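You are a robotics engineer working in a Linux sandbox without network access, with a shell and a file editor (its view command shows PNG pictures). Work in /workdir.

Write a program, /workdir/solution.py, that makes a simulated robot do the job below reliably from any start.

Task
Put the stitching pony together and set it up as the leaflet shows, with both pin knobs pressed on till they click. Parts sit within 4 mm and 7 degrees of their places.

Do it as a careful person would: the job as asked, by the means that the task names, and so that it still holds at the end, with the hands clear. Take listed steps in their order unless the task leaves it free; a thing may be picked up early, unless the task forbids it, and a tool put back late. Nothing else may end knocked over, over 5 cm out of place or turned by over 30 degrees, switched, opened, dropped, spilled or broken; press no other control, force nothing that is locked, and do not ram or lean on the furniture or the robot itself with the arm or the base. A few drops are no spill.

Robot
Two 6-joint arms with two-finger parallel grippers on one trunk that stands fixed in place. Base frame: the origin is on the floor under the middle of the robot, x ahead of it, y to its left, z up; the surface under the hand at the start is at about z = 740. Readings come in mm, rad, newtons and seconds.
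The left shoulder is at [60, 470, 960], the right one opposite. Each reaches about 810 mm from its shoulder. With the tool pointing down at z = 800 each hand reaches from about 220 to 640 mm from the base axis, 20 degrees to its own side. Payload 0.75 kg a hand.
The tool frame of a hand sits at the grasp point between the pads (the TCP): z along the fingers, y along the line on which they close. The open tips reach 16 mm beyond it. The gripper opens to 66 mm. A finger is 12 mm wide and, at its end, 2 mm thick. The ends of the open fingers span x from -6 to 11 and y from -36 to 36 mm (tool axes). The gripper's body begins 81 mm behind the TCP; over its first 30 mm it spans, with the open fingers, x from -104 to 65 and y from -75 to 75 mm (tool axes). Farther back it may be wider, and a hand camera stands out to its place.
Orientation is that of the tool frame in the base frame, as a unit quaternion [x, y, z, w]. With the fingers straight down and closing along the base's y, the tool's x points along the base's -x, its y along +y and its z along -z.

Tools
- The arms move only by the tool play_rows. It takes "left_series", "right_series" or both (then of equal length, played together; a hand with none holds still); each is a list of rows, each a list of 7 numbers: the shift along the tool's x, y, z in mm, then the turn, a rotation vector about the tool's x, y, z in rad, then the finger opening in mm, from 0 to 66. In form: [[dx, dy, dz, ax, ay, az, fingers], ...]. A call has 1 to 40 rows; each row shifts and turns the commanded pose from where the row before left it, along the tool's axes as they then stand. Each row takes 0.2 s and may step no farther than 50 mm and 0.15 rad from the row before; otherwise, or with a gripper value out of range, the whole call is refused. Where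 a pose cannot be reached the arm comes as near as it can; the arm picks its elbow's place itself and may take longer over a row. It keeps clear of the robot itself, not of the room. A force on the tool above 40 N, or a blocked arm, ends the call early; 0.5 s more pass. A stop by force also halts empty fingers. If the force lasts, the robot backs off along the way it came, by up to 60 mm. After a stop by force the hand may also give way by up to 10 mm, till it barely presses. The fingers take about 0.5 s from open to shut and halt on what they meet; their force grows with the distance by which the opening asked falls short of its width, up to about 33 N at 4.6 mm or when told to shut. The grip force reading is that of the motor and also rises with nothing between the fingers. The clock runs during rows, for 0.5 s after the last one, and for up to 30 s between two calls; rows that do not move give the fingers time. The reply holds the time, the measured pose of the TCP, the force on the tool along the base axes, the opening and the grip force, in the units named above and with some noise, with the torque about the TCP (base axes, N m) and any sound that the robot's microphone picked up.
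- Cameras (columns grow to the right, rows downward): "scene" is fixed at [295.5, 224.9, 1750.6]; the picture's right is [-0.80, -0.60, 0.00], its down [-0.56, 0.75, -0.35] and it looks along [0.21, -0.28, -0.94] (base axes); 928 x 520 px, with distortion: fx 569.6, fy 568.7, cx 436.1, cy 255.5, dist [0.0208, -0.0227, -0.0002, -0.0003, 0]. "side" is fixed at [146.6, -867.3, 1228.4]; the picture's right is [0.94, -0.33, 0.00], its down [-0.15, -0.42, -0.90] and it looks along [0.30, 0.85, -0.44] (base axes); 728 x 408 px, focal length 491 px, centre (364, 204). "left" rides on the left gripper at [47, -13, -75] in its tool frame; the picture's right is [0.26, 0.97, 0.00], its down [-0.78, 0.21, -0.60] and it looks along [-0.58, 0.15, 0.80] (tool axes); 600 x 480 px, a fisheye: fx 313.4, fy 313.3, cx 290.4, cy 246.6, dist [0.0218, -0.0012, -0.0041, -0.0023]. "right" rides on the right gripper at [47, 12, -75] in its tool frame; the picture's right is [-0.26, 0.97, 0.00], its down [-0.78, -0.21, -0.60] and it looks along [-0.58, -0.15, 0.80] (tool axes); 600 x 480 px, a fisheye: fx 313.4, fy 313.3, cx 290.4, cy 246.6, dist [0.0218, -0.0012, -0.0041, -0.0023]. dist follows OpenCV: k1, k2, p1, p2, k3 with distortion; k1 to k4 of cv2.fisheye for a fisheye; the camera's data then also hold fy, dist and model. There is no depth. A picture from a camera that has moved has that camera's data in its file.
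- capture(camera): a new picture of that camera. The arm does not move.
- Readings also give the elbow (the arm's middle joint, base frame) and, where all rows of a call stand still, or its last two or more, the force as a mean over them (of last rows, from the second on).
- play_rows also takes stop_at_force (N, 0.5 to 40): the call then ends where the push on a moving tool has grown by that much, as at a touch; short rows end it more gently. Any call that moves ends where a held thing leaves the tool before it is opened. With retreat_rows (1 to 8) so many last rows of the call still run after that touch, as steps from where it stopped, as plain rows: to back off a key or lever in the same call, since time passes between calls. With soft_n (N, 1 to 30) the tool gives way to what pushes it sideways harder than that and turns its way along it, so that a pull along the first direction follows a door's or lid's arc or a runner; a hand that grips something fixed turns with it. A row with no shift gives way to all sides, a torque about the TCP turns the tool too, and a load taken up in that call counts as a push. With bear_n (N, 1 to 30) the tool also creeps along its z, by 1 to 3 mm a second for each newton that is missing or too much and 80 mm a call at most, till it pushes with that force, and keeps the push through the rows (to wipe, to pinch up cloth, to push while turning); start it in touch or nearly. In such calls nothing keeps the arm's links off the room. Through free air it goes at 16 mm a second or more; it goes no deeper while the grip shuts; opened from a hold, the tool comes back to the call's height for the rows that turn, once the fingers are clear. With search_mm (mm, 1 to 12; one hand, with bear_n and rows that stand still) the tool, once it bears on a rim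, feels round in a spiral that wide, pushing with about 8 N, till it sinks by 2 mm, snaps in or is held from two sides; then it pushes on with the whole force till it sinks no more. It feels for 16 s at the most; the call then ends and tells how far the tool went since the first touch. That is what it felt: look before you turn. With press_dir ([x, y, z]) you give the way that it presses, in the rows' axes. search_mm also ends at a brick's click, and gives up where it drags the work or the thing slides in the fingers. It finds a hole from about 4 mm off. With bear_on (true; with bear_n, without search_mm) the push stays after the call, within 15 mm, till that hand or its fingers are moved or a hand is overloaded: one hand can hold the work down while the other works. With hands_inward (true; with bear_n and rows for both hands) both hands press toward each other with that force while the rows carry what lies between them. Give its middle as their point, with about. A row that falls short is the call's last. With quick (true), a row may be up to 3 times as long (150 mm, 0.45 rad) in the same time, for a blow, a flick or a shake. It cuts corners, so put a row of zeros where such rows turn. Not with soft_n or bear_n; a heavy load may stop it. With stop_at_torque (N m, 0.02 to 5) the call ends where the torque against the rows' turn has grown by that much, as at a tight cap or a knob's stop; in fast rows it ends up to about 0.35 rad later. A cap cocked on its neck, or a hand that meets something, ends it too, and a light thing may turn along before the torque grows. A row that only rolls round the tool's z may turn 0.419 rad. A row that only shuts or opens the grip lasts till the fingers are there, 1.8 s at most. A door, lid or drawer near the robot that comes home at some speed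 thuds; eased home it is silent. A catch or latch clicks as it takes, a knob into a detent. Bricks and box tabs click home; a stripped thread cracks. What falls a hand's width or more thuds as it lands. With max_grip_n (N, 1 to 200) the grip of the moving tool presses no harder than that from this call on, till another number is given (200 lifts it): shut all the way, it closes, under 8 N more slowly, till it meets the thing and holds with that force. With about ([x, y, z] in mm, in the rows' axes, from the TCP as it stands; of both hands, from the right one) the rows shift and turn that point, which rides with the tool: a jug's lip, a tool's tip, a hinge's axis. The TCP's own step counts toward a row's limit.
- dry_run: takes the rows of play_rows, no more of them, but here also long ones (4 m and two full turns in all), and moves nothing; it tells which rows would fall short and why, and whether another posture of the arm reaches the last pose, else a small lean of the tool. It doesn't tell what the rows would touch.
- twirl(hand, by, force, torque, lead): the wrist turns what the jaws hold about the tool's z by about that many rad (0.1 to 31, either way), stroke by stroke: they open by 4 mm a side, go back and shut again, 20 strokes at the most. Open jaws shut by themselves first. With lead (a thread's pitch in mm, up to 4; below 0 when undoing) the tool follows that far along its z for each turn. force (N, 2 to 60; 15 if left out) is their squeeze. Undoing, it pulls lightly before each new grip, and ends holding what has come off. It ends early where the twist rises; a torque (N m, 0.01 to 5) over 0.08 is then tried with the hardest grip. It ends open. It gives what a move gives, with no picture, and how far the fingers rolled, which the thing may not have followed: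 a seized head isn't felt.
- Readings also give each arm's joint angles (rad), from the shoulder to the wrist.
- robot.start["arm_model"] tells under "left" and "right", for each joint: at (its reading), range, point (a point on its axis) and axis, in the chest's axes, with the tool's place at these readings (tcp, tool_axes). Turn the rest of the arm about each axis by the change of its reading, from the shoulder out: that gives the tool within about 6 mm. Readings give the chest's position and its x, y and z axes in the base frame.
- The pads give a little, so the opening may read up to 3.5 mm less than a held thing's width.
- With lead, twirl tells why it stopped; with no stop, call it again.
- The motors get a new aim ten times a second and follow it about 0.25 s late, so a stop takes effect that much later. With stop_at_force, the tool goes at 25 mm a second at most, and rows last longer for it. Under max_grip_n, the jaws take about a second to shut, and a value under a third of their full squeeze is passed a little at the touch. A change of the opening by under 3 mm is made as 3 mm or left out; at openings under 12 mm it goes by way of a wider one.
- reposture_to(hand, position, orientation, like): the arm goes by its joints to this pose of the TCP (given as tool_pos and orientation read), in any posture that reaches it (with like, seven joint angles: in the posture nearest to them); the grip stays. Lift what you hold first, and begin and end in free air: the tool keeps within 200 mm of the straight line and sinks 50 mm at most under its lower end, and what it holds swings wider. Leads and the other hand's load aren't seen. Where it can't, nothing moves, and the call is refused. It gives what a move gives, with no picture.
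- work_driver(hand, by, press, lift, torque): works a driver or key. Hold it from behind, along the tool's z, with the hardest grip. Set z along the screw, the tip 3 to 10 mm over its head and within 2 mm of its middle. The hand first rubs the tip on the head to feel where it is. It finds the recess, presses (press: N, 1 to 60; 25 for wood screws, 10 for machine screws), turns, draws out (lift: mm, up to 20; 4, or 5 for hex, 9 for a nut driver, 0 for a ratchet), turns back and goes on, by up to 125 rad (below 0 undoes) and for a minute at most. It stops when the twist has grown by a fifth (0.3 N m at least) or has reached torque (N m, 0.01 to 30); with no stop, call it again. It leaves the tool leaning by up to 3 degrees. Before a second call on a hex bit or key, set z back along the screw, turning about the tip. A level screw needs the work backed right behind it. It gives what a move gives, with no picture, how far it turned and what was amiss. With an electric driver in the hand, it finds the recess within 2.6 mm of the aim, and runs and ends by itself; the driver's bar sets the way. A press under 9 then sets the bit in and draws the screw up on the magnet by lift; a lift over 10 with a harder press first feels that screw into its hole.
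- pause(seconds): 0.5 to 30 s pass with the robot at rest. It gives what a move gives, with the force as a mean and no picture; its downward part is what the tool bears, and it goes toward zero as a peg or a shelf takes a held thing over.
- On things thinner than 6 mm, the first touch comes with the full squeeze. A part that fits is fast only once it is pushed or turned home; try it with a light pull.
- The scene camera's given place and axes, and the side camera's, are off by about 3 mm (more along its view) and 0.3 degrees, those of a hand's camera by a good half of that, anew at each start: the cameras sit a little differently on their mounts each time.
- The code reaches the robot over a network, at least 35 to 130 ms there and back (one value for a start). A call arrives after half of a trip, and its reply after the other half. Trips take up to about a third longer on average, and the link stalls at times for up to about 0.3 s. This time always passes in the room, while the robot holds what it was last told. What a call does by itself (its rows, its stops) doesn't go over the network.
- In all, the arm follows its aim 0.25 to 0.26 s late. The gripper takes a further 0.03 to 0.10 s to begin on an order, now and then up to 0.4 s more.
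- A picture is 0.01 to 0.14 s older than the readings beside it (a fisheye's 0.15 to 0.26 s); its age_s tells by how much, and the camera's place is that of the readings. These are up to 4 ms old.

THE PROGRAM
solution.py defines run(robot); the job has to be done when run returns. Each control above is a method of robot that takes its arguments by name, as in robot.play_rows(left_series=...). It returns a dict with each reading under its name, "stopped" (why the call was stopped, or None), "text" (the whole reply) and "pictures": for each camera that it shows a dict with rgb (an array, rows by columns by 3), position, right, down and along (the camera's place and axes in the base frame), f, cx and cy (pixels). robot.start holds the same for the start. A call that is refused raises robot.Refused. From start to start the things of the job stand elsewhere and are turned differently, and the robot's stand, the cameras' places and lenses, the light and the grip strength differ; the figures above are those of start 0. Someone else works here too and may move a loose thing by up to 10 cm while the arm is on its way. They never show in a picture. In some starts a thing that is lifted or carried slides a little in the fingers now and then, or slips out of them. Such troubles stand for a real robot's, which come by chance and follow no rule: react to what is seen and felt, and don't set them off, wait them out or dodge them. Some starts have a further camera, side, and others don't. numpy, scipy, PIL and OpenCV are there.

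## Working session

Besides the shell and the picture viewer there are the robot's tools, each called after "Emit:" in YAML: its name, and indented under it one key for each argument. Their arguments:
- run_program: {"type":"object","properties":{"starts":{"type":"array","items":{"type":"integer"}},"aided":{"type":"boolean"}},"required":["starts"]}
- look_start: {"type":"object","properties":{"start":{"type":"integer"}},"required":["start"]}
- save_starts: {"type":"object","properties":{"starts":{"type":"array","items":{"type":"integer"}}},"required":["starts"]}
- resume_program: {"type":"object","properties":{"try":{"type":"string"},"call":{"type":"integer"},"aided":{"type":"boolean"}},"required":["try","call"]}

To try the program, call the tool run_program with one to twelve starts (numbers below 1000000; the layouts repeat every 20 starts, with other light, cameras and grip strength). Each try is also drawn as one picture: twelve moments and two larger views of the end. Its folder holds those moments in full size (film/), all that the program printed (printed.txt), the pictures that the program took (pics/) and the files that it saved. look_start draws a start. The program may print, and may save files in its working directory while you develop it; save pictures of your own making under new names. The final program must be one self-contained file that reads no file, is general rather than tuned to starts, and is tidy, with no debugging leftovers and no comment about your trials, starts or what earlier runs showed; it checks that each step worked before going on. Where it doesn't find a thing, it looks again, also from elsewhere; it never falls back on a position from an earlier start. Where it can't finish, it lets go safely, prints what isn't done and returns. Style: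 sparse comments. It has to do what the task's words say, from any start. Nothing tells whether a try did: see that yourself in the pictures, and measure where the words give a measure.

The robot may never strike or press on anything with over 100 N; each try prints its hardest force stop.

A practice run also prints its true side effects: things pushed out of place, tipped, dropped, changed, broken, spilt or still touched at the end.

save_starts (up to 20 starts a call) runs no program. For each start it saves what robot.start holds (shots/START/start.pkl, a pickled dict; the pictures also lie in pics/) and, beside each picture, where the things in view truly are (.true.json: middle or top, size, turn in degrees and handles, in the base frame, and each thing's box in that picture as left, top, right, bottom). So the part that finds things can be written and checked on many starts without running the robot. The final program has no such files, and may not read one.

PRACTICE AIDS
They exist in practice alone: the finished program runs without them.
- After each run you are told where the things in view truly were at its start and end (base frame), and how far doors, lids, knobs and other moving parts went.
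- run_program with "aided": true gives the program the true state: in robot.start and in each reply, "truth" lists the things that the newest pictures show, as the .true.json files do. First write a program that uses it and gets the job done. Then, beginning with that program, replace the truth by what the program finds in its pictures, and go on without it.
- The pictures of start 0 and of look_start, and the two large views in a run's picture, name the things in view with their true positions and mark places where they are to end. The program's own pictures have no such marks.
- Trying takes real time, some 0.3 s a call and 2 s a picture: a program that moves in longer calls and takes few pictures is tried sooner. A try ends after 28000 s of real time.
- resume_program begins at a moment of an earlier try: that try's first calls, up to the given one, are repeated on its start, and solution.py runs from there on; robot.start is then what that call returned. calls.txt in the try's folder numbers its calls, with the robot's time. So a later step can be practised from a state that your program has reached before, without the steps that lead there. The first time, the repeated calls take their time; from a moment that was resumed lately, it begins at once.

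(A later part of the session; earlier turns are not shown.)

View /workdir/runs/043_start100/film.png

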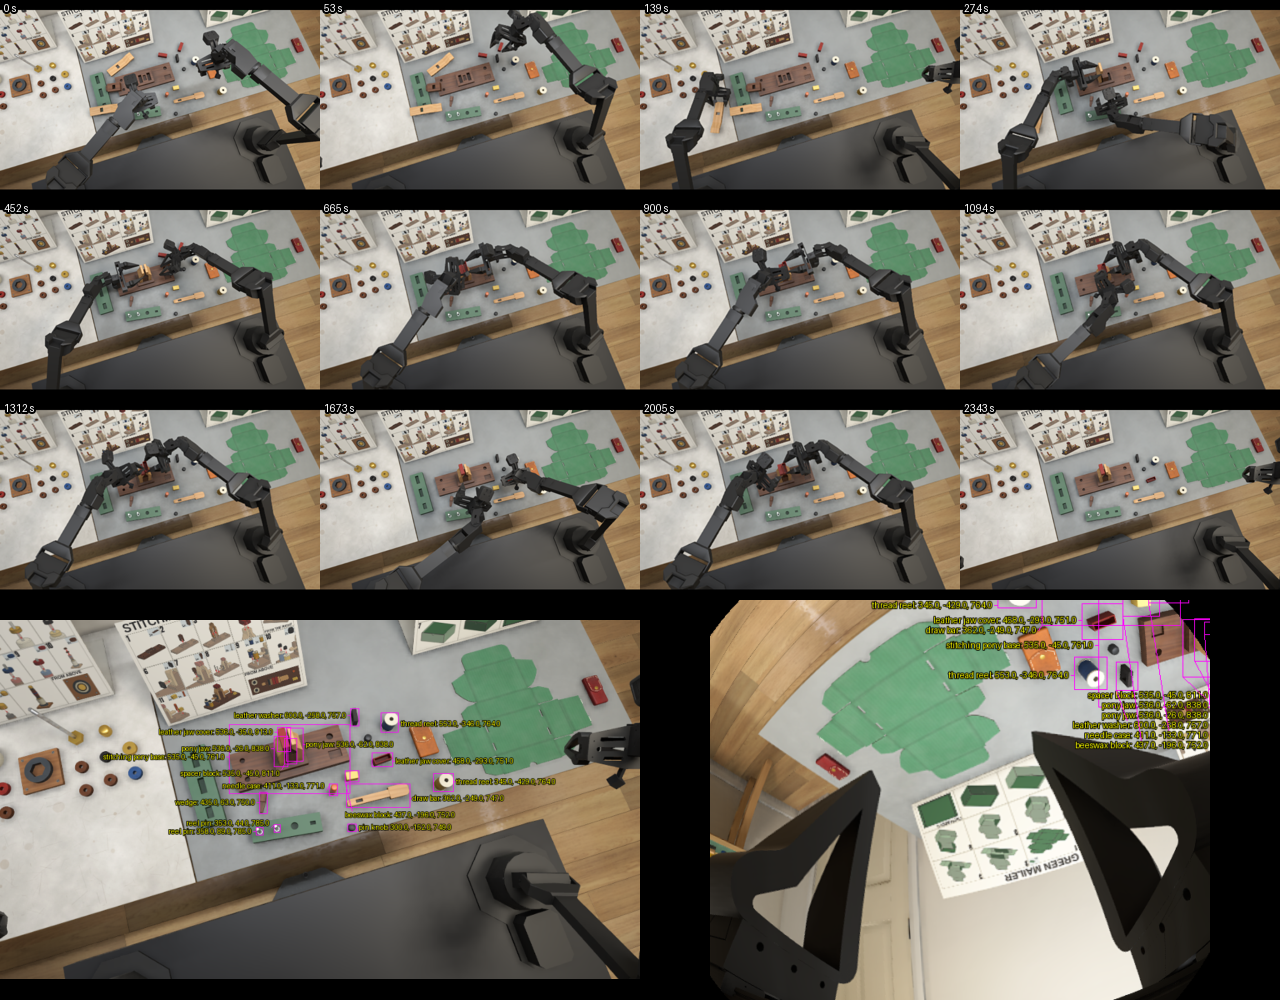

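```bash
cd /workdir; sed -n 300,345p runs/043_start100/log.txt | grep -v -E "way |travel|TEXT None" | cut -c1-170; echo ...; sed -n 482,641p runs/043_start100/log.txt | grep -v -E "way |travel|TEXT None|settle" | cut -c1-170
```

```text
258/81 == advance cpu 59.32 t 382.60
258/81   deliver jaw seat [539.2 -68.6 753.7] [0.0 -0.0 1.0]
262/82     look left base (True 0.00 0.79 38 0.78) [-0.0 -0.0 0.0 0.0 -0.0 -0.0]
262/82     look left jaw (True 2.81 0.82 145 0.24) [0.4 0.0 -0.1 0.0 -0.2 -0.0]
266/83     look left base (True 0.00 0.78 61 0.50) [0.0 -0.0 -0.0 0.0 -0.0 0.0]
266/83     look left jaw (True 2.81 0.82 89 0.12) [0.2 -0.0 -0.0 -0.0 -0.1 0.0]
268/84     look right base (True 0.00 0.90 252 0.91) [-0.0 -0.0 0.0 -0.0 -0.0 -0.0]
268/84     look right jaw (True 2.81 0.86 182 0.84) [-0.3 0.1 -0.0 0.0 0.1 -0.4]
269/85     look left base (True 0.00 0.76 60 0.42) [0.0 -0.0 -0.0 0.0 -0.0 0.0]
269/85     look left jaw (True 2.81 0.86 89 0.13) [-0.1 0.0 0.0 0.0 0.0 0.0]
272/86     look right base (True 0.00 0.91 256 0.29) [-0.0 -0.0 -0.0 0.0 0.0 -0.0]
272/86     look right jaw (True 2.81 0.84 158 0.80) [0.4 -0.4 -0.1 -0.1 -0.2 -0.2]
273/87     look left base (True 0.00 0.64 84 0.41) [-0.0 0.0 0.0 0.0 0.0 0.0]
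273/87     look left jaw (True 2.81 0.83 83 0.22) [-0.1 0.1 0.0 0.1 0.1 0.0]
273/87   doubt [1.3 0.6 0.3 0.2 0.5 0.4]
273/87   settle 0 [-1.5 -0.4 4.6] 0.49 [-0.3 -6.0 -4.8 11.7 6.6 -15.1]
274/87   settle 1 [-1.0 0.2 -1.5] 0.43 [-0.2 1.1 2.7 -2.5 -0.9 -2.8]
275/87   settle 2 [1.8 -0.4 1.8] 0.44 [0.3 -2.0 0.7 -5.5 -3.8 5.9]
276/87   settle 3 [0.3 -1.1 3.9] 0.67 [0.5 -4.3 1.9 -7.3 5.6 9.5]
277/87   settle 4 [0.7 -0.2 0.8] 0.41 [0.8 -0.0 0.7 -5.0 3.0 9.2]
278/87   feed 28.28 [1.2 0.5 -0.1] [-5.7 3.9 2.1]
279/87   feed 25.28 [1.1 0.6 2.5] [-2.1 2.3 2.3]
280/87   feed 22.28 [1.2 -0.8 5.6] [-6.2 4.7 3.8]
283/87   FELT jaw 0.85 [0.1 -1.6 -0.0]
284/87   feed -2.15 [1.2 0.2 2.5] [11.0 -6.1 -4.9]
285/87   feed -6.00 [1.7 -1.7 6.6] [-9.2 7.9 8.9]
286/87     push 3 [1.3 -1.6 6.5] [4.0 -3.1 6.4]
287/87     push 6 [1.3 -1.4 6.3] [3.2 -0.1 8.3]
288/87     push 9 [1.4 -1.2 6.3] [4.1 -0.1 11.0]
290/88     look right base (True 0.00 0.92 229 0.81) [-0.0 -0.0 -0.0 0.0 0.0 -0.0]
290/88     look right jaw (True 2.81 0.78 146 1.56) [2.4 0.9 0.2 0.4 -1.0 -0.3]
291/89     look left base (True 0.00 0.60 94 0.93) [-0.0 0.0 0.0 0.0 0.0 -0.0]
291/89     look left jaw (True 2.81 0.85 53 1.01) [0.1 0.3 0.3 0.1 -0.2 0.1]
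291/89   gauge 0.90 1.61 0.82
296/90     look right base (True 0.00 0.87 253 0.49) [-0.0 0.0 -0.0 0.0 0.0 -0.0]
296/90     look right jaw (True 0.28 0.82 165 1.97) [-2.3 0.6 0.1 -0.2 1.7 -3.4]
297/91     look left base (True 0.00 0.84 207 1.06) [-0.0 0.0 0.0 0.0 0.0 0.0]
297/91     look left jaw (True 0.28 0.82 48 0.88) [0.1 0.2 -0.0 0.2 -0.0 0.1]
297/91   SEATED jaw True [0.8 1.4 3.5] [-2.5 0.5 0.9 0.2 0.8 -3.5]
...
407/128   deliver cover seat [540.0 -55.0 902.6] [-0.0 0.0 1.0]
409/129     look right base None [0.0 0.0 0.0 0.0 0.0 0.0]
409/129     look right cover (True 0.72 0.93 180 0.51) [0.1 -0.0 0.1 0.1 -0.3 -0.3]
412/130     look right base None [0.0 0.0 0.0 0.0 0.0 0.0]
412/130     look right cover (True 0.72 0.89 180 0.58) [-0.1 0.0 -0.1 -0.1 0.2 0.3]
414/131     look left base (True 0.00 0.86 199 0.70) [0.0 -0.0 -0.0 -0.0 -0.0 0.0]
414/131     look left jaw (True 0.28 0.58 37 1.07) [0.3 -0.1 -0.1 -0.1 -0.2 0.2]
414/131     look left cover (True 0.72 0.78 93 1.37) [0.6 -0.1 -0.3 0.2 0.2 -0.5]
415/132     look right base None [0.0 0.0 0.0 0.0 0.0 0.0]
415/132     look right jaw (True 0.28 0.90 93 0.95) [-0.2 -0.1 0.1 -0.1 0.1 0.1]
415/132     look right cover (True 0.72 0.88 180 0.72) [-0.1 -0.0 0.2 -0.2 -0.1 0.2]
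418/133     look left base (True 0.00 0.86 194 0.50) [-0.0 -0.0 -0.0 -0.0 -0.0 -0.0]
418/133     look left jaw (True 0.28 0.63 29 0.48) [0.2 -0.0 -0.0 -0.0 -0.1 0.1]
418/133     look left cover (True 0.72 0.76 91 1.14) [0.1 -0.1 0.0 0.1 0.6 -0.2]
419/134     look right base None [0.0 0.0 0.0 0.0 0.0 0.0]
419/134     look right jaw (True 0.28 0.82 117 0.98) [-0.3 -0.0 -0.0 -0.0 0.2 0.1]
419/134     look right cover (True 0.72 0.85 180 0.62) [-0.0 0.0 -0.1 -0.1 -0.4 0.1]
419/134   doubt [0.5 0.2 0.2 0.4 0.5 0.6]
426/134   feed 20.20 [0.1 0.5 2.0] [-1.4 -1.0 3.5]
427/134   feed 17.20 [0.0 0.4 4.7] [-5.8 -3.2 5.2]
430/134   FELT cover 21.93 [0.2 7.6 0.0]
432/135     look left base (True 0.00 0.86 187 0.54) [-0.0 -0.0 -0.0 -0.0 0.0 0.0]
432/135     look left jaw (False 0.28 0.46 42 0.85) [0.0 0.0 0.0 0.0 0.0 0.0]
432/135     look left cover (True 0.72 0.87 46 0.50) [-0.1 0.0 -0.2 -0.0 0.2 -0.1]
433/136     look right base None [0.0 0.0 0.0 0.0 0.0 0.0]
433/136     look right jaw (True 0.28 0.91 117 0.67) [-0.5 0.1 0.1 0.1 0.4 -0.2]
433/136     look right cover (True 0.72 0.95 80 0.81) [0.1 0.1 0.4 0.2 -0.5 0.0]
433/136   gauge 22.38 6.97 1.11
436/137     look left base (True 0.00 0.85 197 0.54) [-0.0 -0.0 0.0 -0.0 0.0 0.0]
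436/137     look left jaw (True 0.28 0.62 38 0.83) [0.5 0.0 -0.1 -0.0 -0.3 0.2]
436/137     look left cover (True 0.72 0.75 91 0.71) [0.3 -0.0 0.1 -0.0 0.3 0.1]
437/138     look right base None [0.0 0.0 0.0 0.0 0.0 0.0]
437/138     look right jaw (True 0.28 0.89 98 0.58) [-0.3 0.0 -0.0 0.0 0.2 0.0]
437/138     look right cover (True 0.72 0.94 180 0.48) [0.0 0.0 -0.0 0.0 -0.4 0.0]
437/138   doubt [0.5 0.2 0.2 0.4 0.5 0.6]
440/138   feed 18.10 [0.9 -0.2 1.5] [-3.6 -2.4 1.7]
441/138   feed 15.10 [1.5 0.3 4.3] [-3.8 -1.9 4.7]
444/138   FELT cover 19.19 [-1.3 2.2 0.0]
446/139     look left base (True 0.00 0.85 186 0.49) [-0.0 -0.0 0.0 -0.0 -0.0 0.0]
446/139     look left jaw (True 0.28 0.66 30 0.90) [0.3 -0.3 -0.1 -0.3 -0.2 0.4]
446/139     look left cover (True 0.72 0.93 56 0.31) [0.0 -0.0 0.1 0.0 0.0 0.0]
447/140     look right base None [0.0 0.0 0.0 0.0 0.0 0.0]
447/140     look right jaw (True 0.28 0.93 89 0.92) [0.2 0.3 -0.3 0.2 -0.1 0.3]
447/140     look right cover (True 0.72 0.79 98 1.02) [-0.4 -0.0 -0.2 -0.0 1.3 0.2]
447/140   gauge 19.58 2.40 0.97
450/141     look left base (True 0.00 0.83 188 0.38) [-0.0 -0.0 0.0 -0.0 0.0 0.0]
450/141     look left jaw (True 0.28 0.78 34 0.29) [0.2 -0.0 -0.0 0.0 -0.1 0.1]
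450/141     look left cover (True 0.72 0.74 90 0.58) [0.1 -0.1 0.1 0.0 -0.3 -0.1]
451/142     look right base None [0.0 0.0 0.0 0.0 0.0 0.0]
451/142     look right jaw (True 0.28 0.88 112 1.31) [-0.6 0.1 0.3 0.0 0.3 -0.1]
451/142     look right cover (True 0.72 0.95 180 0.87) [0.3 0.0 0.1 0.1 -1.1 -0.0]
451/142   doubt [0.5 0.2 0.2 0.4 0.5 0.6]
456/142   feed 19.25 [0.8 -0.9 0.5] [-0.1 -0.2 2.9]
457/142   feed 16.25 [1.2 -0.1 3.2] [-1.9 -1.0 5.3]
458/142   feed 13.25 [0.7 0.3 6.2] [1.0 -0.1 5.3]
461/142   FELT cover 19.34 [1.0 2.3 0.0]
463/143     look left base (True 0.00 0.86 181 0.53) [-0.0 -0.0 0.0 -0.0 0.0 0.0]
463/143     look left jaw (True 0.28 0.70 34 0.80) [0.7 -0.3 -0.1 -0.2 -0.4 0.1]
463/143     look left cover (True 0.72 0.93 55 0.70) [-0.3 0.1 -0.2 0.0 0.3 0.1]
464/144     look right base None [0.0 0.0 0.0 0.0 0.0 0.0]
464/144     look right jaw (True 0.28 0.90 88 0.73) [0.0 0.4 0.0 0.3 0.0 0.1]
464/144     look right cover (True 0.72 0.86 112 1.17) [0.4 -0.0 0.1 -0.2 -1.5 0.1]
464/144   gauge 19.62 2.58 1.68
467/145     look left base (True 0.00 0.86 180 0.49) [-0.0 -0.0 -0.0 -0.0 -0.0 0.0]
467/145     look left jaw (True 0.28 0.69 32 0.48) [0.2 0.0 -0.0 0.0 -0.1 0.2]
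467/145     look left cover (True 14.05 0.72 57 1.06) [6.0 -0.4 -1.6 -1.0 -19.1 -0.6]
468/146     look right base None [0.0 0.0 0.0 0.0 0.0 0.0]
468/146     look right jaw (True 0.28 0.91 99 0.86) [-0.3 0.1 0.1 0.1 0.2 -0.1]
468/146     look right cover (False 0.77 0.80 93 6.26) [0.0 0.0 0.0 0.0 0.0 0.0]
468/146   doubt [0.5 0.3 0.7 0.8 0.9 0.7]
471/146   feed 21.08 [-0.4 -0.5 -1.0] [4.4 2.8 0.2]
472/146   feed 18.08 [1.0 0.0 1.8] [-7.8 -3.6 0.0]
473/146   feed 15.08 [1.8 1.8 4.2] [4.5 1.5 6.1]
476/146   FELT cover 16.74 [-0.7 10.0 0.0]
478/147     look left base (True 0.00 0.85 183 0.68) [-0.0 -0.0 0.0 -0.0 0.0 -0.0]
478/147     look left jaw (False 0.28 0.50 39 2.61) [0.0 0.0 0.0 0.0 0.0 0.0]
478/147     look left cover (True 5.68 0.77 44 3.05) [-5.7 0.1 2.9 0.7 21.3 0.1]
479/148     look right base (True 0.00 0.99 17 0.32) [0.0 -0.0 -0.0 0.0 -0.0 -0.0]
479/148     look right jaw (True 0.28 0.83 71 4.38) [0.1 2.0 0.6 1.9 -0.1 0.1]
479/148     look right cover (True 0.71 0.95 107 0.91) [0.3 0.1 -0.1 0.2 -0.8 0.3]
479/148   gauge 19.10 8.89 20.50
482/149     look left base (True 0.00 0.86 188 0.49) [-0.0 -0.0 0.0 -0.0 -0.0 0.0]
482/149     look left jaw (False 0.28 0.44 36 0.71) [0.0 0.0 0.0 0.0 0.0 0.0]
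482/149     look left cover (True 0.71 0.77 86 0.81) [-0.1 0.0 -0.2 0.1 0.7 -0.3]
483/150     look right base None [0.0 0.0 0.0 0.0 0.0 0.0]
483/150     look right jaw (True 5.51 0.92 117 2.01) [-2.2 -1.9 -0.1 -1.8 1.2 -0.5]
483/150     look right cover (True 0.71 0.96 139 0.86) [0.4 0.0 0.2 -0.1 -1.1 0.1]
483/150   doubt [0.8 0.3 0.3 0.5 0.7 1.0]
488/150   feed 20.96 [-0.6 0.0 2.1] [-6.0 -3.4 1.3]
489/150   feed 17.96 [-0.4 0.1 2.1] [-6.8 -3.2 1.5]
490/150   feed 14.96 [-0.1 1.5 4.7] [-3.8 -0.8 3.7]
493/150   FELT cover 19.48 [2.4 0.8 0.0]
495/151     look left base (True 0.00 0.86 179 0.41) [-0.0 -0.0 0.0 -0.0 0.0 0.0]
495/151     look left jaw (True 0.28 0.66 37 1.56) [2.0 -0.5 -0.3 -0.4 -1.0 0.2]
495/151     look left cover (True 0.71 0.94 68 0.60) [-0.2 -0.1 -0.1 -0.1 0.4 0.1]
496/152     look right base None [0.0 0.0 0.0 0.0 0.0 0.0]
496/152     look right jaw (True 0.28 0.89 88 0.60) [0.1 0.3 -0.2 0.2 0.0 0.3]
496/152     look right cover (True 0.71 0.81 99 0.63) [-0.0 0.1 0.1 0.2 0.2 -0.2]
496/152   gauge 19.80 2.87 1.24
499/153     look left base (True 0.00 0.86 184 0.42) [-0.0 -0.0 0.0 -0.0 0.0 0.0]
499/153     look left jaw (True 0.28 0.73 40 0.82) [0.6 -0.0 -0.1 -0.0 -0.3 0.2]
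499/153     look left cover (True 0.71 0.69 88 0.72) [-0.1 0.1 -0.3 0.1 0.1 -0.0]
500/154     look right base None [0.0 0.0 0.0 0.0 0.0 0.0]
500/154     look right jaw (True 0.28 0.85 96 0.99) [-0.1 0.3 0.1 0.1 0.1 0.0]
500/154     look right cover (True 0.71 0.98 180 0.61) [0.3 -0.0 0.1 -0.0 -0.8 0.0]
500/154   doubt [0.5 0.2 0.2 0.4 0.5 0.7]
505/154   feed 20.54 [1.2 -0.6 1.1] [-6.3 -3.2 1.3]
506/154   feed 17.54 [1.8 0.1 2.3] [-1.2 0.0 1.7]
507/154   feed 14.54 [1.4 0.4 5.1] [1.7 1.3 5.1]
510/154   FELT cover 19.57 [-0.1 2.0 0.0]
512/155     look left base (True 0.00 0.87 180 0.53) [0.0 -0.0 0.0 -0.0 -0.0 0.0]
512/155     look left jaw (True 0.28 0.76 32 0.28) [0.1 -0.1 -0.0 -0.1 -0.1 0.2]
512/155     look left cover (True 0.71 0.75 55 1.15) [-0.1 0.2 -0.4 0.0 0.2 0.1]
513/156     look right base None [0.0 0.0 0.0 0.0 0.0 0.0]
513/156     look right jaw (True 0.28 0.93 89 0.81) [0.0 0.2 0.1 0.2 -0.0 -0.0]
513/156     look right cover (True 0.72 0.85 111 1.29) [0.5 -0.1 0.3 -0.1 -1.7 0.1]
513/156   gauge 19.75 2.23 2.09
514/156   draw -0.47
515/156   draw 0.47
515/156 TROUBLE the cover does not go in
```

```bash
cd /workdir; cat dev/show.py; cat runs/043_start100/printed.txt
```

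```text
"""show.py run n[:cx,cy,half] ... -> v/a.png"""
from sv import *
import sys
run=glob.glob('/workdir/runs/'+sys.argv[1]+'*')[0]; R=records(run); ims=[]
for a in sys.argv[2:]:
    raw=a.endswith('r'); a=a.rstrip('r'); n,_,box=a.partition(':'); n=int(n); d=R.get(n); v=View('x',picture(run,n))
    k=1. if not box else 300/int(box.split(',')[2])
    if d: v.pose,v.blockers=d['pose'],d['blockers']
    im=draw(v,d['bodies'] if d and not raw else [],k)
    if box:
        cx,cy,h=map(int,box.split(',')); x0,y0=max(int((cx-h)*k),0),max(int((cy-.8*h)*k),0); im=im[y0:y0+480,x0:x0+600].copy()
    cv2.putText(im,str(n),(5,20),0,.7,(0,255,255),2); ims.append(im)
sheet(ims,min(len(ims),3),'/workdir/v/a.png',(600,480) if len(ims)>1 else None)
```

```bash
cd /workdir/dev; python3 show.py 043_start100 133 134 135 139 140 155; ls ../runs/043_start100 | head; cat t25.py | head -30
```

```text
calls.txt
film
film.png
log.txt
my
pics
printed.txt
shots.pkl
snap0.pkl
snap1081.pkl
"""t25.py run x,y,z half pics... : crops around a point of the base frame"""
from sv import *
import sys
run=glob.glob('/workdir/runs/'+sys.argv[1]+'*')[0]; R=records(run); ims=[]; p=np.array(eval(sys.argv[2]),float); half=float(sys.argv[3])
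for a in sys.argv[4:]:
    raw=a.endswith('r'); n=int(a.rstrip('r')); d=R[n]; v=View('x',picture(run,n)); v.pose,v.blockers=d['pose'],d['blockers']
    B=[T for s,T in d['bodies'] if s is BASE.shape][0]; P=apply(inv(v.pose)@B,p); c=v.lens.project(P); k=240/(half*v.lens.f[0]/norm(P))
    im=draw(v,[] if raw else d['bodies'],k); up=v.lens.project(P+EZ@v.pose[:3,:3])-c
    M=cv2.getRotationMatrix2D(tuple(map(float,c*k)),np.degrees(np.arctan2(up[0],-up[1])),1); M[:,2]+=(240,240)-c*k
    im=cv2.warpAffine(im,M,(480,480)); im=np.uint8(255*(im/255.)**.65); cv2.putText(im,str(n),(5,20),0,.7,(0,255,255),2); ims.append(im)
sheet(ims,min(len(ims),4),'/workdir/v/a.png')
```

View /workdir/v/a.png

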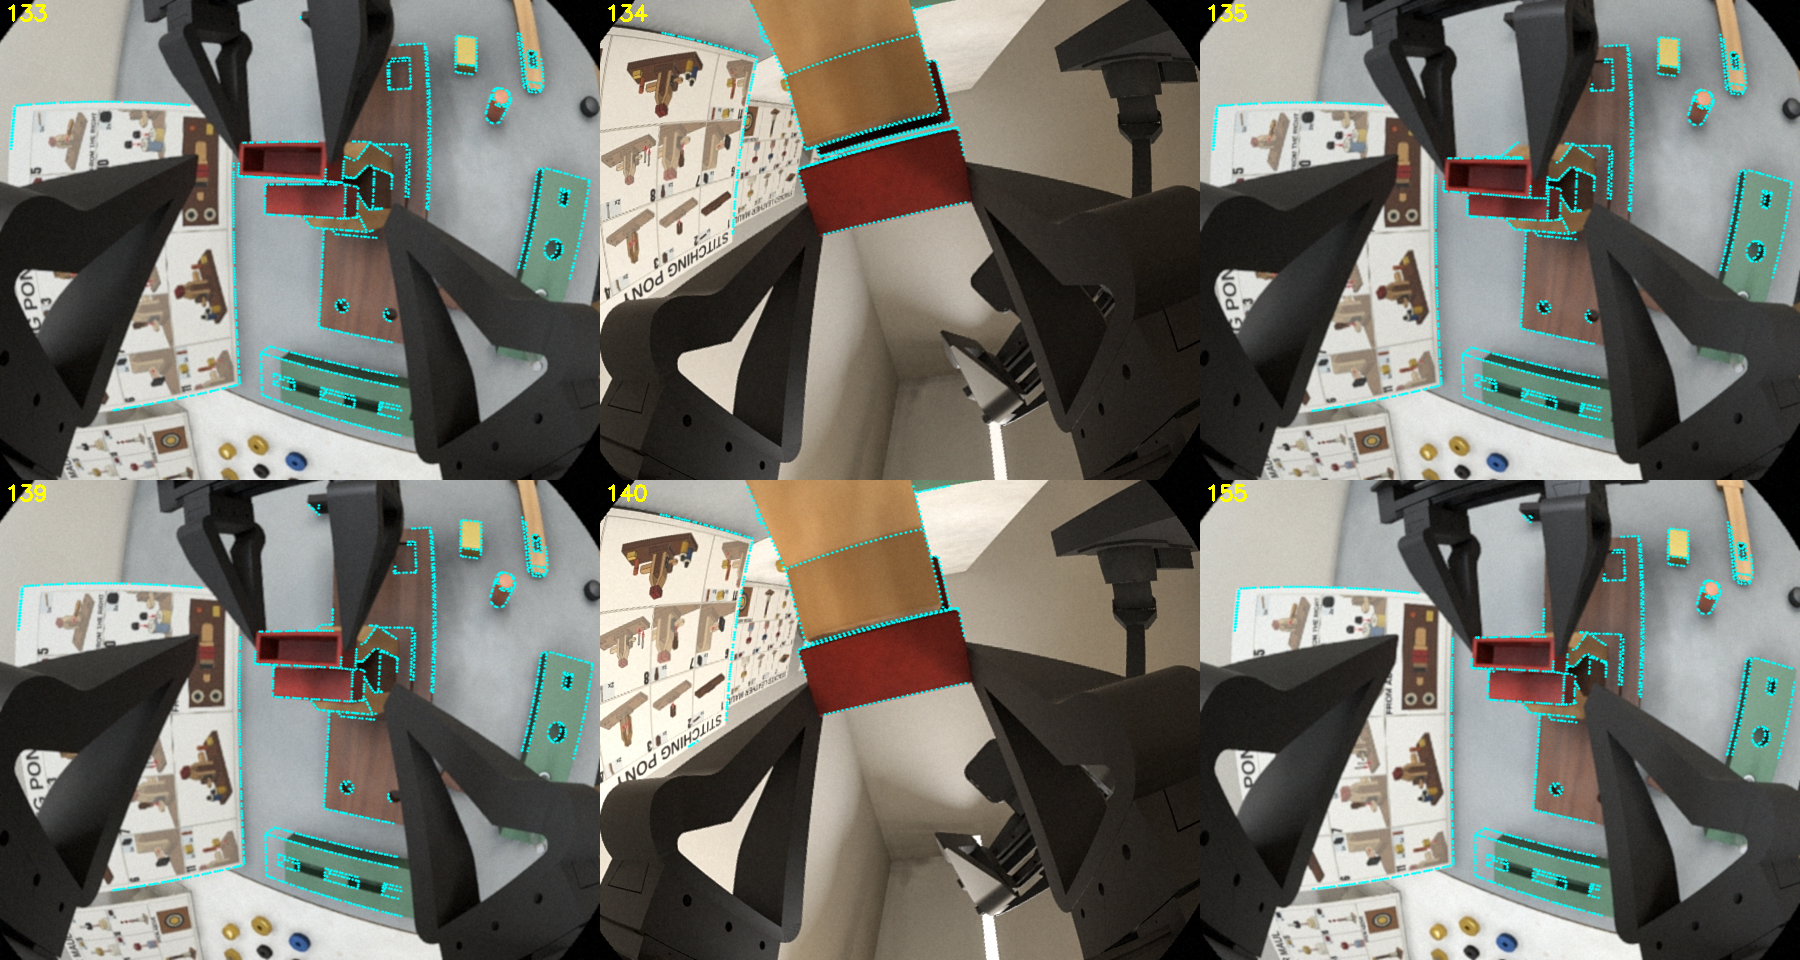

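```bash
cd /workdir; cat src/g_find.py
```

```text
# ---------------------------------------------------------------- finding things

FIELD_LO, FIELD_HI = np.array([215., -640.]), np.array([900., 680.])
CUBE_TURNS = Rotation.create_group('O').as_matrix()


def distinct(kind, Ts, count, gap, turn=np.inf):
    """The numbers of the first poses that differ from all before them."""
    middles, keep = Ts[:, :3, :3] @ kind.shape.middle + Ts[:, :3, 3], []
    for k in range(len(Ts)):
        near = [j for j in keep if norm(middles[j] - middles[k]) < gap]
        if all(turn < 4 and kind.apart(Ts[j], Ts[k])[1] > turn for j in near):
            keep.append(k)
            if len(keep) == count:
                break
    return keep


class Search:
    """Looks for one more thing of a kind in some shots: flat on the table or anyhow, and rather not among strangers."""

    def __init__(self, kind, shots, others, anyhow, upright, strangers):
        self.kind, self.shape, self.others = kind, kind.shape, others
        self.anyhow, self.upright, self.strangers = anyhow or kind.leans, upright, strangers
        self.evidence = [Evidence(shot, kind, others) for shot in shots]
        self.corners = self.shape.hull[::1 + len(self.shape.hull) // 40]
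        self.count = int(np.clip(self.shape.area / 90, 130, 700))

    def score(self, Ts, count, evidence=None):
        evidence = evidence or self.evidence
        sunk = TABLE - (Ts[:, 2, :3] @ self.corners.T).min(1) - Ts[:, 2, 3]
        return sum(e.score(Ts, count) for e in evidence) - np.maximum(sunk - 1, 0) * self.shape.area * len(evidence) / 100

    def showing(self, T, count):
        """The evidence of those shots that show most of a thing at T."""
        marks = np.array([e.worth(T) for e in self.evidence])
        return [self.evidence[k] for k in np.argsort(-marks)[:count] if marks[k] > 0]

    def guesses(self, flat, floor, near, reach, count=10):
        shape, size = self.shape, self.shape.radius
        step = np.clip(size / 8, 4, 14)
        rests = self.kind.rests[:1] if self.kind.fixture else self.kind.rests
        levels = np.unique([np.round(apply(T, shape.centre)[2] / 8) * 8 for T in rests]) if flat else [15, 35, 60, 90]
        lo, hi = (FIELD_LO, FIELD_HI) if near is None else (near[:2] - reach, near[:2] + reach)
        spots = grid(np.arange(lo[0], hi[0], step), np.arange(lo[1], hi[1], step), floor + np.array(levels))
        votes = sum(e.votes(spots) for e in self.evidence)
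        cell = np.unique((spots[:, :2] // max(size, 25)), axis=0, return_inverse=True)[1].ravel()
        weight = np.maximum(votes - .2, 0) ** 3
        weight /= np.bincount(cell, weight)[cell] ** .6 + 1e-9
        if not weight.any():
            return np.zeros((0, 4, 4))
        n = 1500 if flat else 2500
        spots = spots[RNG.choice(len(spots), n, p=weight / weight.sum())]
        if flat:
            Ts = poses(0, spin(2, RNG.uniform(0, 2 * np.pi, n))) @ np.array(rests)[RNG.integers(len(rests), size=n)]
        else:
            Ts = poses(0, Rotation.from_quat(RNG.normal(size=(n, 4))).as_matrix())
        anchor = (shape.face[RNG.integers(len(shape.face), size=n)] + shape.centre) / 2
        shift = spots - (Ts[:, :3, :3] @ anchor[:, :, None])[..., 0] - Ts[:, :3, 3]
        Ts[:, :3, 3] += np.c_[shift[:, :2], np.full(n, floor)] if flat else shift
        Ts = Ts[np.argsort(-self.score(Ts, self.count // 3))[:500]]
        return Ts[distinct(self.kind, Ts, count, max(size * .7, 20), np.inf if flat else 1.)]

    def improve(self, Ts, flat, scale=1., evidence=None):
        shift, turn = np.array([1, 1, not flat]) * self.shape.radius / 5, np.array([not flat, not flat, 1.5]) * .25
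        return climb(lambda Us: self.score(Us, self.count, evidence), Ts,
                     lambda Us, s: shake(Us, self.shape.middle, shift, turn, s * scale), 8, 12)

    def lookalikes(self, T):
        """T, and T turned in the ways that leave its outline much the same."""
        size = self.shape.hi - self.shape.lo
        Ts = np.array([T] + [T @ self.kind.about_middle(R) for R in CUBE_TURNS
                             if (np.abs(R) @ size)[size.argmax()] > .55 * size.max()])
        Ts = Ts[distinct(self.kind, Ts, 24, 1e3, .5)]
        return Ts[Ts[:, 2, 2] > .9] if self.kind.fixture else Ts

    def settle(self, T, views=4):
        """The best fit among the poses that look like T, flat on the table or not."""
        evidence = self.showing(T, views)
        if not evidence:
            return None
        shots, middle = [e.shot for e in evidence], self.shape.middle
        Ts = self.lookalikes(T)
        flat = np.array([U for U in (resting(self.kind, U, 25, 25) for U in Ts) if U is not None])
        options = list(zip(*self.improve(flat, True, .4, evidence))) if len(flat) else []
        if self.anyhow or not len(flat):
            options += [(U, mark * .97) for U, mark in zip(*self.improve(Ts, False, .4, evidence))]
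        options.sort(key=lambda option: -option[1])
        best = None
        for U, mark in options[:8]:
            if mark < options[0][1] - .3 * abs(options[0][1]):
                break
            for _ in range(2):
                rest = resting(self.kind, U)
                U = U if rest is None else rest
                shift, turn = 2 + self.shape.radius / 30, 1 + 150 / self.shape.radius
                cov = spread_of(U, shift, turn, middle) if rest is None else spread_of(
                    U, (shift, shift, .4), (.3, .3, turn), middle)
                fit = Fit(self.shape, U, cov, shots, self.others)
                U = fit.T
                if rest is not None or resting(self.kind, U) is None:
                    break
            fit.mark = (fit.hits + .5 * fit.inner_hits - .4 * fit.points) * (.93 if rest is None else 1)
            fit.mark *= self.upright if U[2, 2] > .99 else 1
            if best is None or fit.mark > best.mark:
                best = fit
        best.merit = best.share * min(self.contrast(best.T, evidence), self.contrast(best.T, self.evidence) + .3, 1)
        best.merit *= min(best.points / 40, 1) * (1 if self.is_borne(best.T) else .6)
        best.merit -= .2 * ((norm((self.strangers - apply(best.T, middle))[:, :2]) < 10 + self.shape.radius).sum() > 5)
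        return best

    def contrast(self, T, evidence):
        inner, inner_area, outer, outer_area = sum(e.fill(T) for e in evidence)
        return inner / (inner_area + 1e-6) - outer / (outer_area + 1e-6)

    def is_borne(self, T):
        return heights(self.shape, T) < 6 or any(abs(gaps(self.shape, T[None], *body, 7)[0]) < 6 for body in self.others)

    def find(self, near, reach):
        """The best fit among the likeliest places, or None."""
        options, best = [], None
        for flat, floor in ((True, TABLE), (False, TABLE), (True, TABLE + 24))[:3 if self.anyhow else 1]:
            Ts = self.guesses(flat, floor, near, reach)
            if len(Ts):
                options += zip(*self.improve(Ts, flat))
        Ts = np.array([T for T, mark in sorted(options, key=lambda option: -option[1]) if mark > 0]).reshape(-1, 4, 4)
        for T in Ts[distinct(self.kind, Ts, 6, self.shape.radius * .5)]:
            fit = self.settle(T)
            if fit and .25 < fit.merit < .7:
                fit = max(fit, self.settle(fit.T) or fit, key=lambda f: f.merit)
            if fit and (best is None or fit.merit > best.merit):
                best = fit
            if best and best.merit > .7:
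                break
        return best


def find_leaflets(shots, others):
    """Poses of the leaflets that stand behind the work, from the pale border of their paper."""
    t = np.linspace(.04, .96, 14)[:, None]
    low, high, half = np.array([0, 0, 3.]), np.array([147, 0, 263.]), EY * 210
    slope = unit(high - low)
    border = np.vstack([low + half * (2 * t - 1), high + half * (2 * t - 1), low + (high - low) * t + half,
                        low + (high - low) * t - half])
    inward = np.repeat([slope, -slope, -EY, EY], len(t), 0)
    spots = np.float32([border + 4 * inward, border - 5 * inward])
    weight = np.repeat([2, .5, 1, 1], len(t))

    def score(Ts, evidence):
        marks = 0
        for e in evidence:
            X = np.float32(inv(e.shot.pose) @ Ts)
            inside, outside = e.at(spots[:, None] @ X[:, :3, :3].transpose(0, 2, 1) + X[:, None, :3, 3])
            marks = marks + (np.minimum(inside, .6) - outside) * (inside * outside != 0) @ weight
        return marks

    coarse, fine = ([Evidence(shot, LEAFLET, others, blur) for shot in shots] for blur in (2., .8))
    places = grid(np.arange(600, 940, 9), np.arange(-1000, 1000, 30), np.arange(-24, 25, 4) * DEG)
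    Ts = poses(places * [1, 1, 0] + EZ * TABLE, spin(2, places[:, 2]))
    Ts = Ts[np.argsort(-score(Ts, coarse[:3]))[:800]]
    Ts, marks = climb(lambda Us: score(Us, fine), Ts[distinct(LEAFLET, Ts, 40, 40)],
                      lambda Us, s: shake(Us, low, np.array([8, 30, 0]), EZ * .05, s))
    found = []
    for k in distinct(LEAFLET, Ts, 3, 400):
        fit = Fit(LEAFLET.shape, Ts[k], spread_of(Ts[k], (3, 3, 1), (.2, .5, 1)), shots, others)
        fit.mark = marks[k]
        found.append(fit)
    return found


def find_table_edge(shots):
    """The table's front edge, as x at y = 0 and its slope."""
    lines, y = grid(np.arange(150, 420, 2), np.arange(-6, 7) * .01, 0), np.arange(-450, 450, 15.)
    spots = np.stack(np.broadcast_arrays(lines[:, :1] + lines[:, 1:2] * y, y, TABLE), -1)
    marks = sum(np.nan_to_num(shot.bare(spots + a * EX) - shot.bare(spots - a * EX)) for shot in shots for a in (4, 12, 30))
    return lines[marks.sum(1).argmax(), :2]


class Scene(World):
    """The world with the things of the job in it, and the means to find them."""

    def __init__(self, shoulders):
        super().__init__(shoulders)
        self.base, self.rack, self.tray = (self.add(kind) for kind in (BASE, RACK, TRAY))
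        self.parts = [self.add(kind) for kind in (BAR, JAW, JAW, SPACER, COVER, COVER, BLUE_REEL, GOLD_REEL, NEEDLE_CASE,
                                                  WAX, WEDGE, WASHER, KNOB, KNOB, PIN, PIN)]
        self.clutter, self.unsafe = np.zeros((0, 3)), np.zeros((0, 3))

    def revisit(self, shots):
        """Goes through earlier shots, each with the arms as they then stood."""
        now = {hand: (limb.joints.q, limb.width) for hand, limb in self.limbs.items()}
        for shot in shots:
            self.recall(shot.readings)
            shot.refresh()
            yield shot
        self.recall(now)

    def seek(self, thing, shots, near=None, reach=np.inf, anyhow=False, enough=.42):
        """Searches for a thing, and keeps the better of what it finds and what it had."""
        others = self.bodies([thing] + [other for other in self.things if other.parent is thing])
        upright, strangers = (1., self.clutter) if thing.upset else (1.25, self.clutter[:0])
        search = Search(thing.kind, shots, others, anyhow, upright, strangers)
        fits = [search.settle(thing.pose, 6)] if thing.found else []
        if not fits or not fits[0] or fits[0].merit < .78:
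            fits.append(search.find(near, reach))
        best = max((fit for fit in fits if fit), key=lambda fit: fit.merit, default=None)
        thing.merit, thing.found = best.merit if best else 0., False
        if thing.merit > enough:
            thing.put(best.T, None, 2., 60 / thing.shape.radius + 1)
            self.clutter = self.clutter[thing.shape.distance(apply(inv(thing.pose), self.clutter)) > 20]
        return thing.found

    def calibrate(self, shots):
        """Finds the base and the holders, and from them how the arms and cameras truly stand."""
        fixed, fixtures = [shot for shot in shots if shot.name not in HANDS], (self.base, self.rack, self.tray)
        self.edge = find_table_edge(fixed)
        if not any(self.seek(self.base, some, enough=.3) for some in [fixed, fixed] + [[shot] for shot in shots]):
            return False
        for shot in self.revisit(shots):
            if shot.name in HANDS:
                self.fit_fingers(shot)
        for turn in range(5):
            self.base.put(self.base.T, None, 8, 2.5)
            for limb in self.limbs.values():
                limb.forget()
            fits = [self.measure(shot, self.base) for shot in self.revisit(shots)]
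            order = [shots[k] for k in np.argsort([-fit.hits * fit.share ** 6 if fit else 0 for fit in fits])]
            shares = {hand: [] for hand in self.cameras}
            for shot in self.revisit(order):
                fits = [self.track(shot, thing, enough=.68 if turn == 1 else .6) for thing in fixtures if thing.found]
                shares[shot.name] += [fits[0].share] if fits[0] else []
            if turn and all(np.median(shares[hand] or 0) > .78 - .03 * turn for hand in HANDS):
                self.correct(self.base, None, self.base.pose, np.diag([1e2, 1e2, 0, 0, 0, 1e6]))
                return True
            self.edge = find_table_edge(list(self.revisit(shots)))
            for thing in fixtures:
                self.seek(thing, shots, enough=.3 if thing is self.base else .42)
        return False

    def chart(self, shots):
        shots = list(self.revisit(shots))
        fixed = [shot for shot in shots if shot.name not in HANDS]
        if not any(thing.kind is LEAFLET for thing in self.things):
            for fit in find_leaflets(fixed + shots[len(fixed) + 2::3], self.bodies()):
                if fit.share > .35 and fit.mark > 35:
                    self.add(LEAFLET).put(fit.T)
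        coloured = [thing for thing in self.parts if thing.kind is not PIN and not thing.seat]
        for turn in range(3):
            for thing in coloured + [self.rack, self.tray] * (turn == 1):
                if not thing.found or turn == 1 and (thing.kind.leans or thing.merit < .7):
                    self.seek(thing, shots, anyhow=turn == 2, enough=.42 if turn else .55)
        for pin, hole in zip(self.parts[-2:], TRAY_PINS):
            if self.tray.found and not pin.found:
                pin.put(hole, self.tray, .7, 1.5)
        self.map_clutter(shots)

    def map_clutter(self, shots):
        """Marks the spots of the table on which some other thing lies, and those not known to be bare."""
        spots = grid(np.arange(FIELD_LO[0], FIELD_HI[0], 6), np.arange(FIELD_LO[1], FIELD_HI[1], 6), TABLE + 4)
        views, bare, flat = np.zeros((3, len(spots)))
        for shot in shots:
            hidden = np.zeros(shot.bins.shape, np.uint8)
            for shape, T in self.bodies() + shot.blockers:
                silhouette(shot, shot.pose, shape, T, hidden, 1)
            P = apply(inv(shot.pose), spots)
            uv, chance = shot.lens.project(P), shot.bare(spots)
            seen = np.isfinite(chance)
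            seen[seen] = cv2.dilate(hidden, np.ones((5, 5), np.uint8))[tuple(uv[seen, ::-1].astype(int).T)] == 0
            weight = seen * (300 / np.maximum(norm(P), 250))
            views, bare, flat = views + weight, bare + weight * np.nan_to_num(chance), flat + weight * shot.chance(GREEN, uv)
        self.unsafe = spots[bare < .3 * views]
        spots = spots[(bare + flat < .25 * views) & (views > .2) & (self.inset(spots) > 8)]
        self.clutter = spots[KDTree(spots).query_ball_point(spots, 13, return_length=True) > 5]
```

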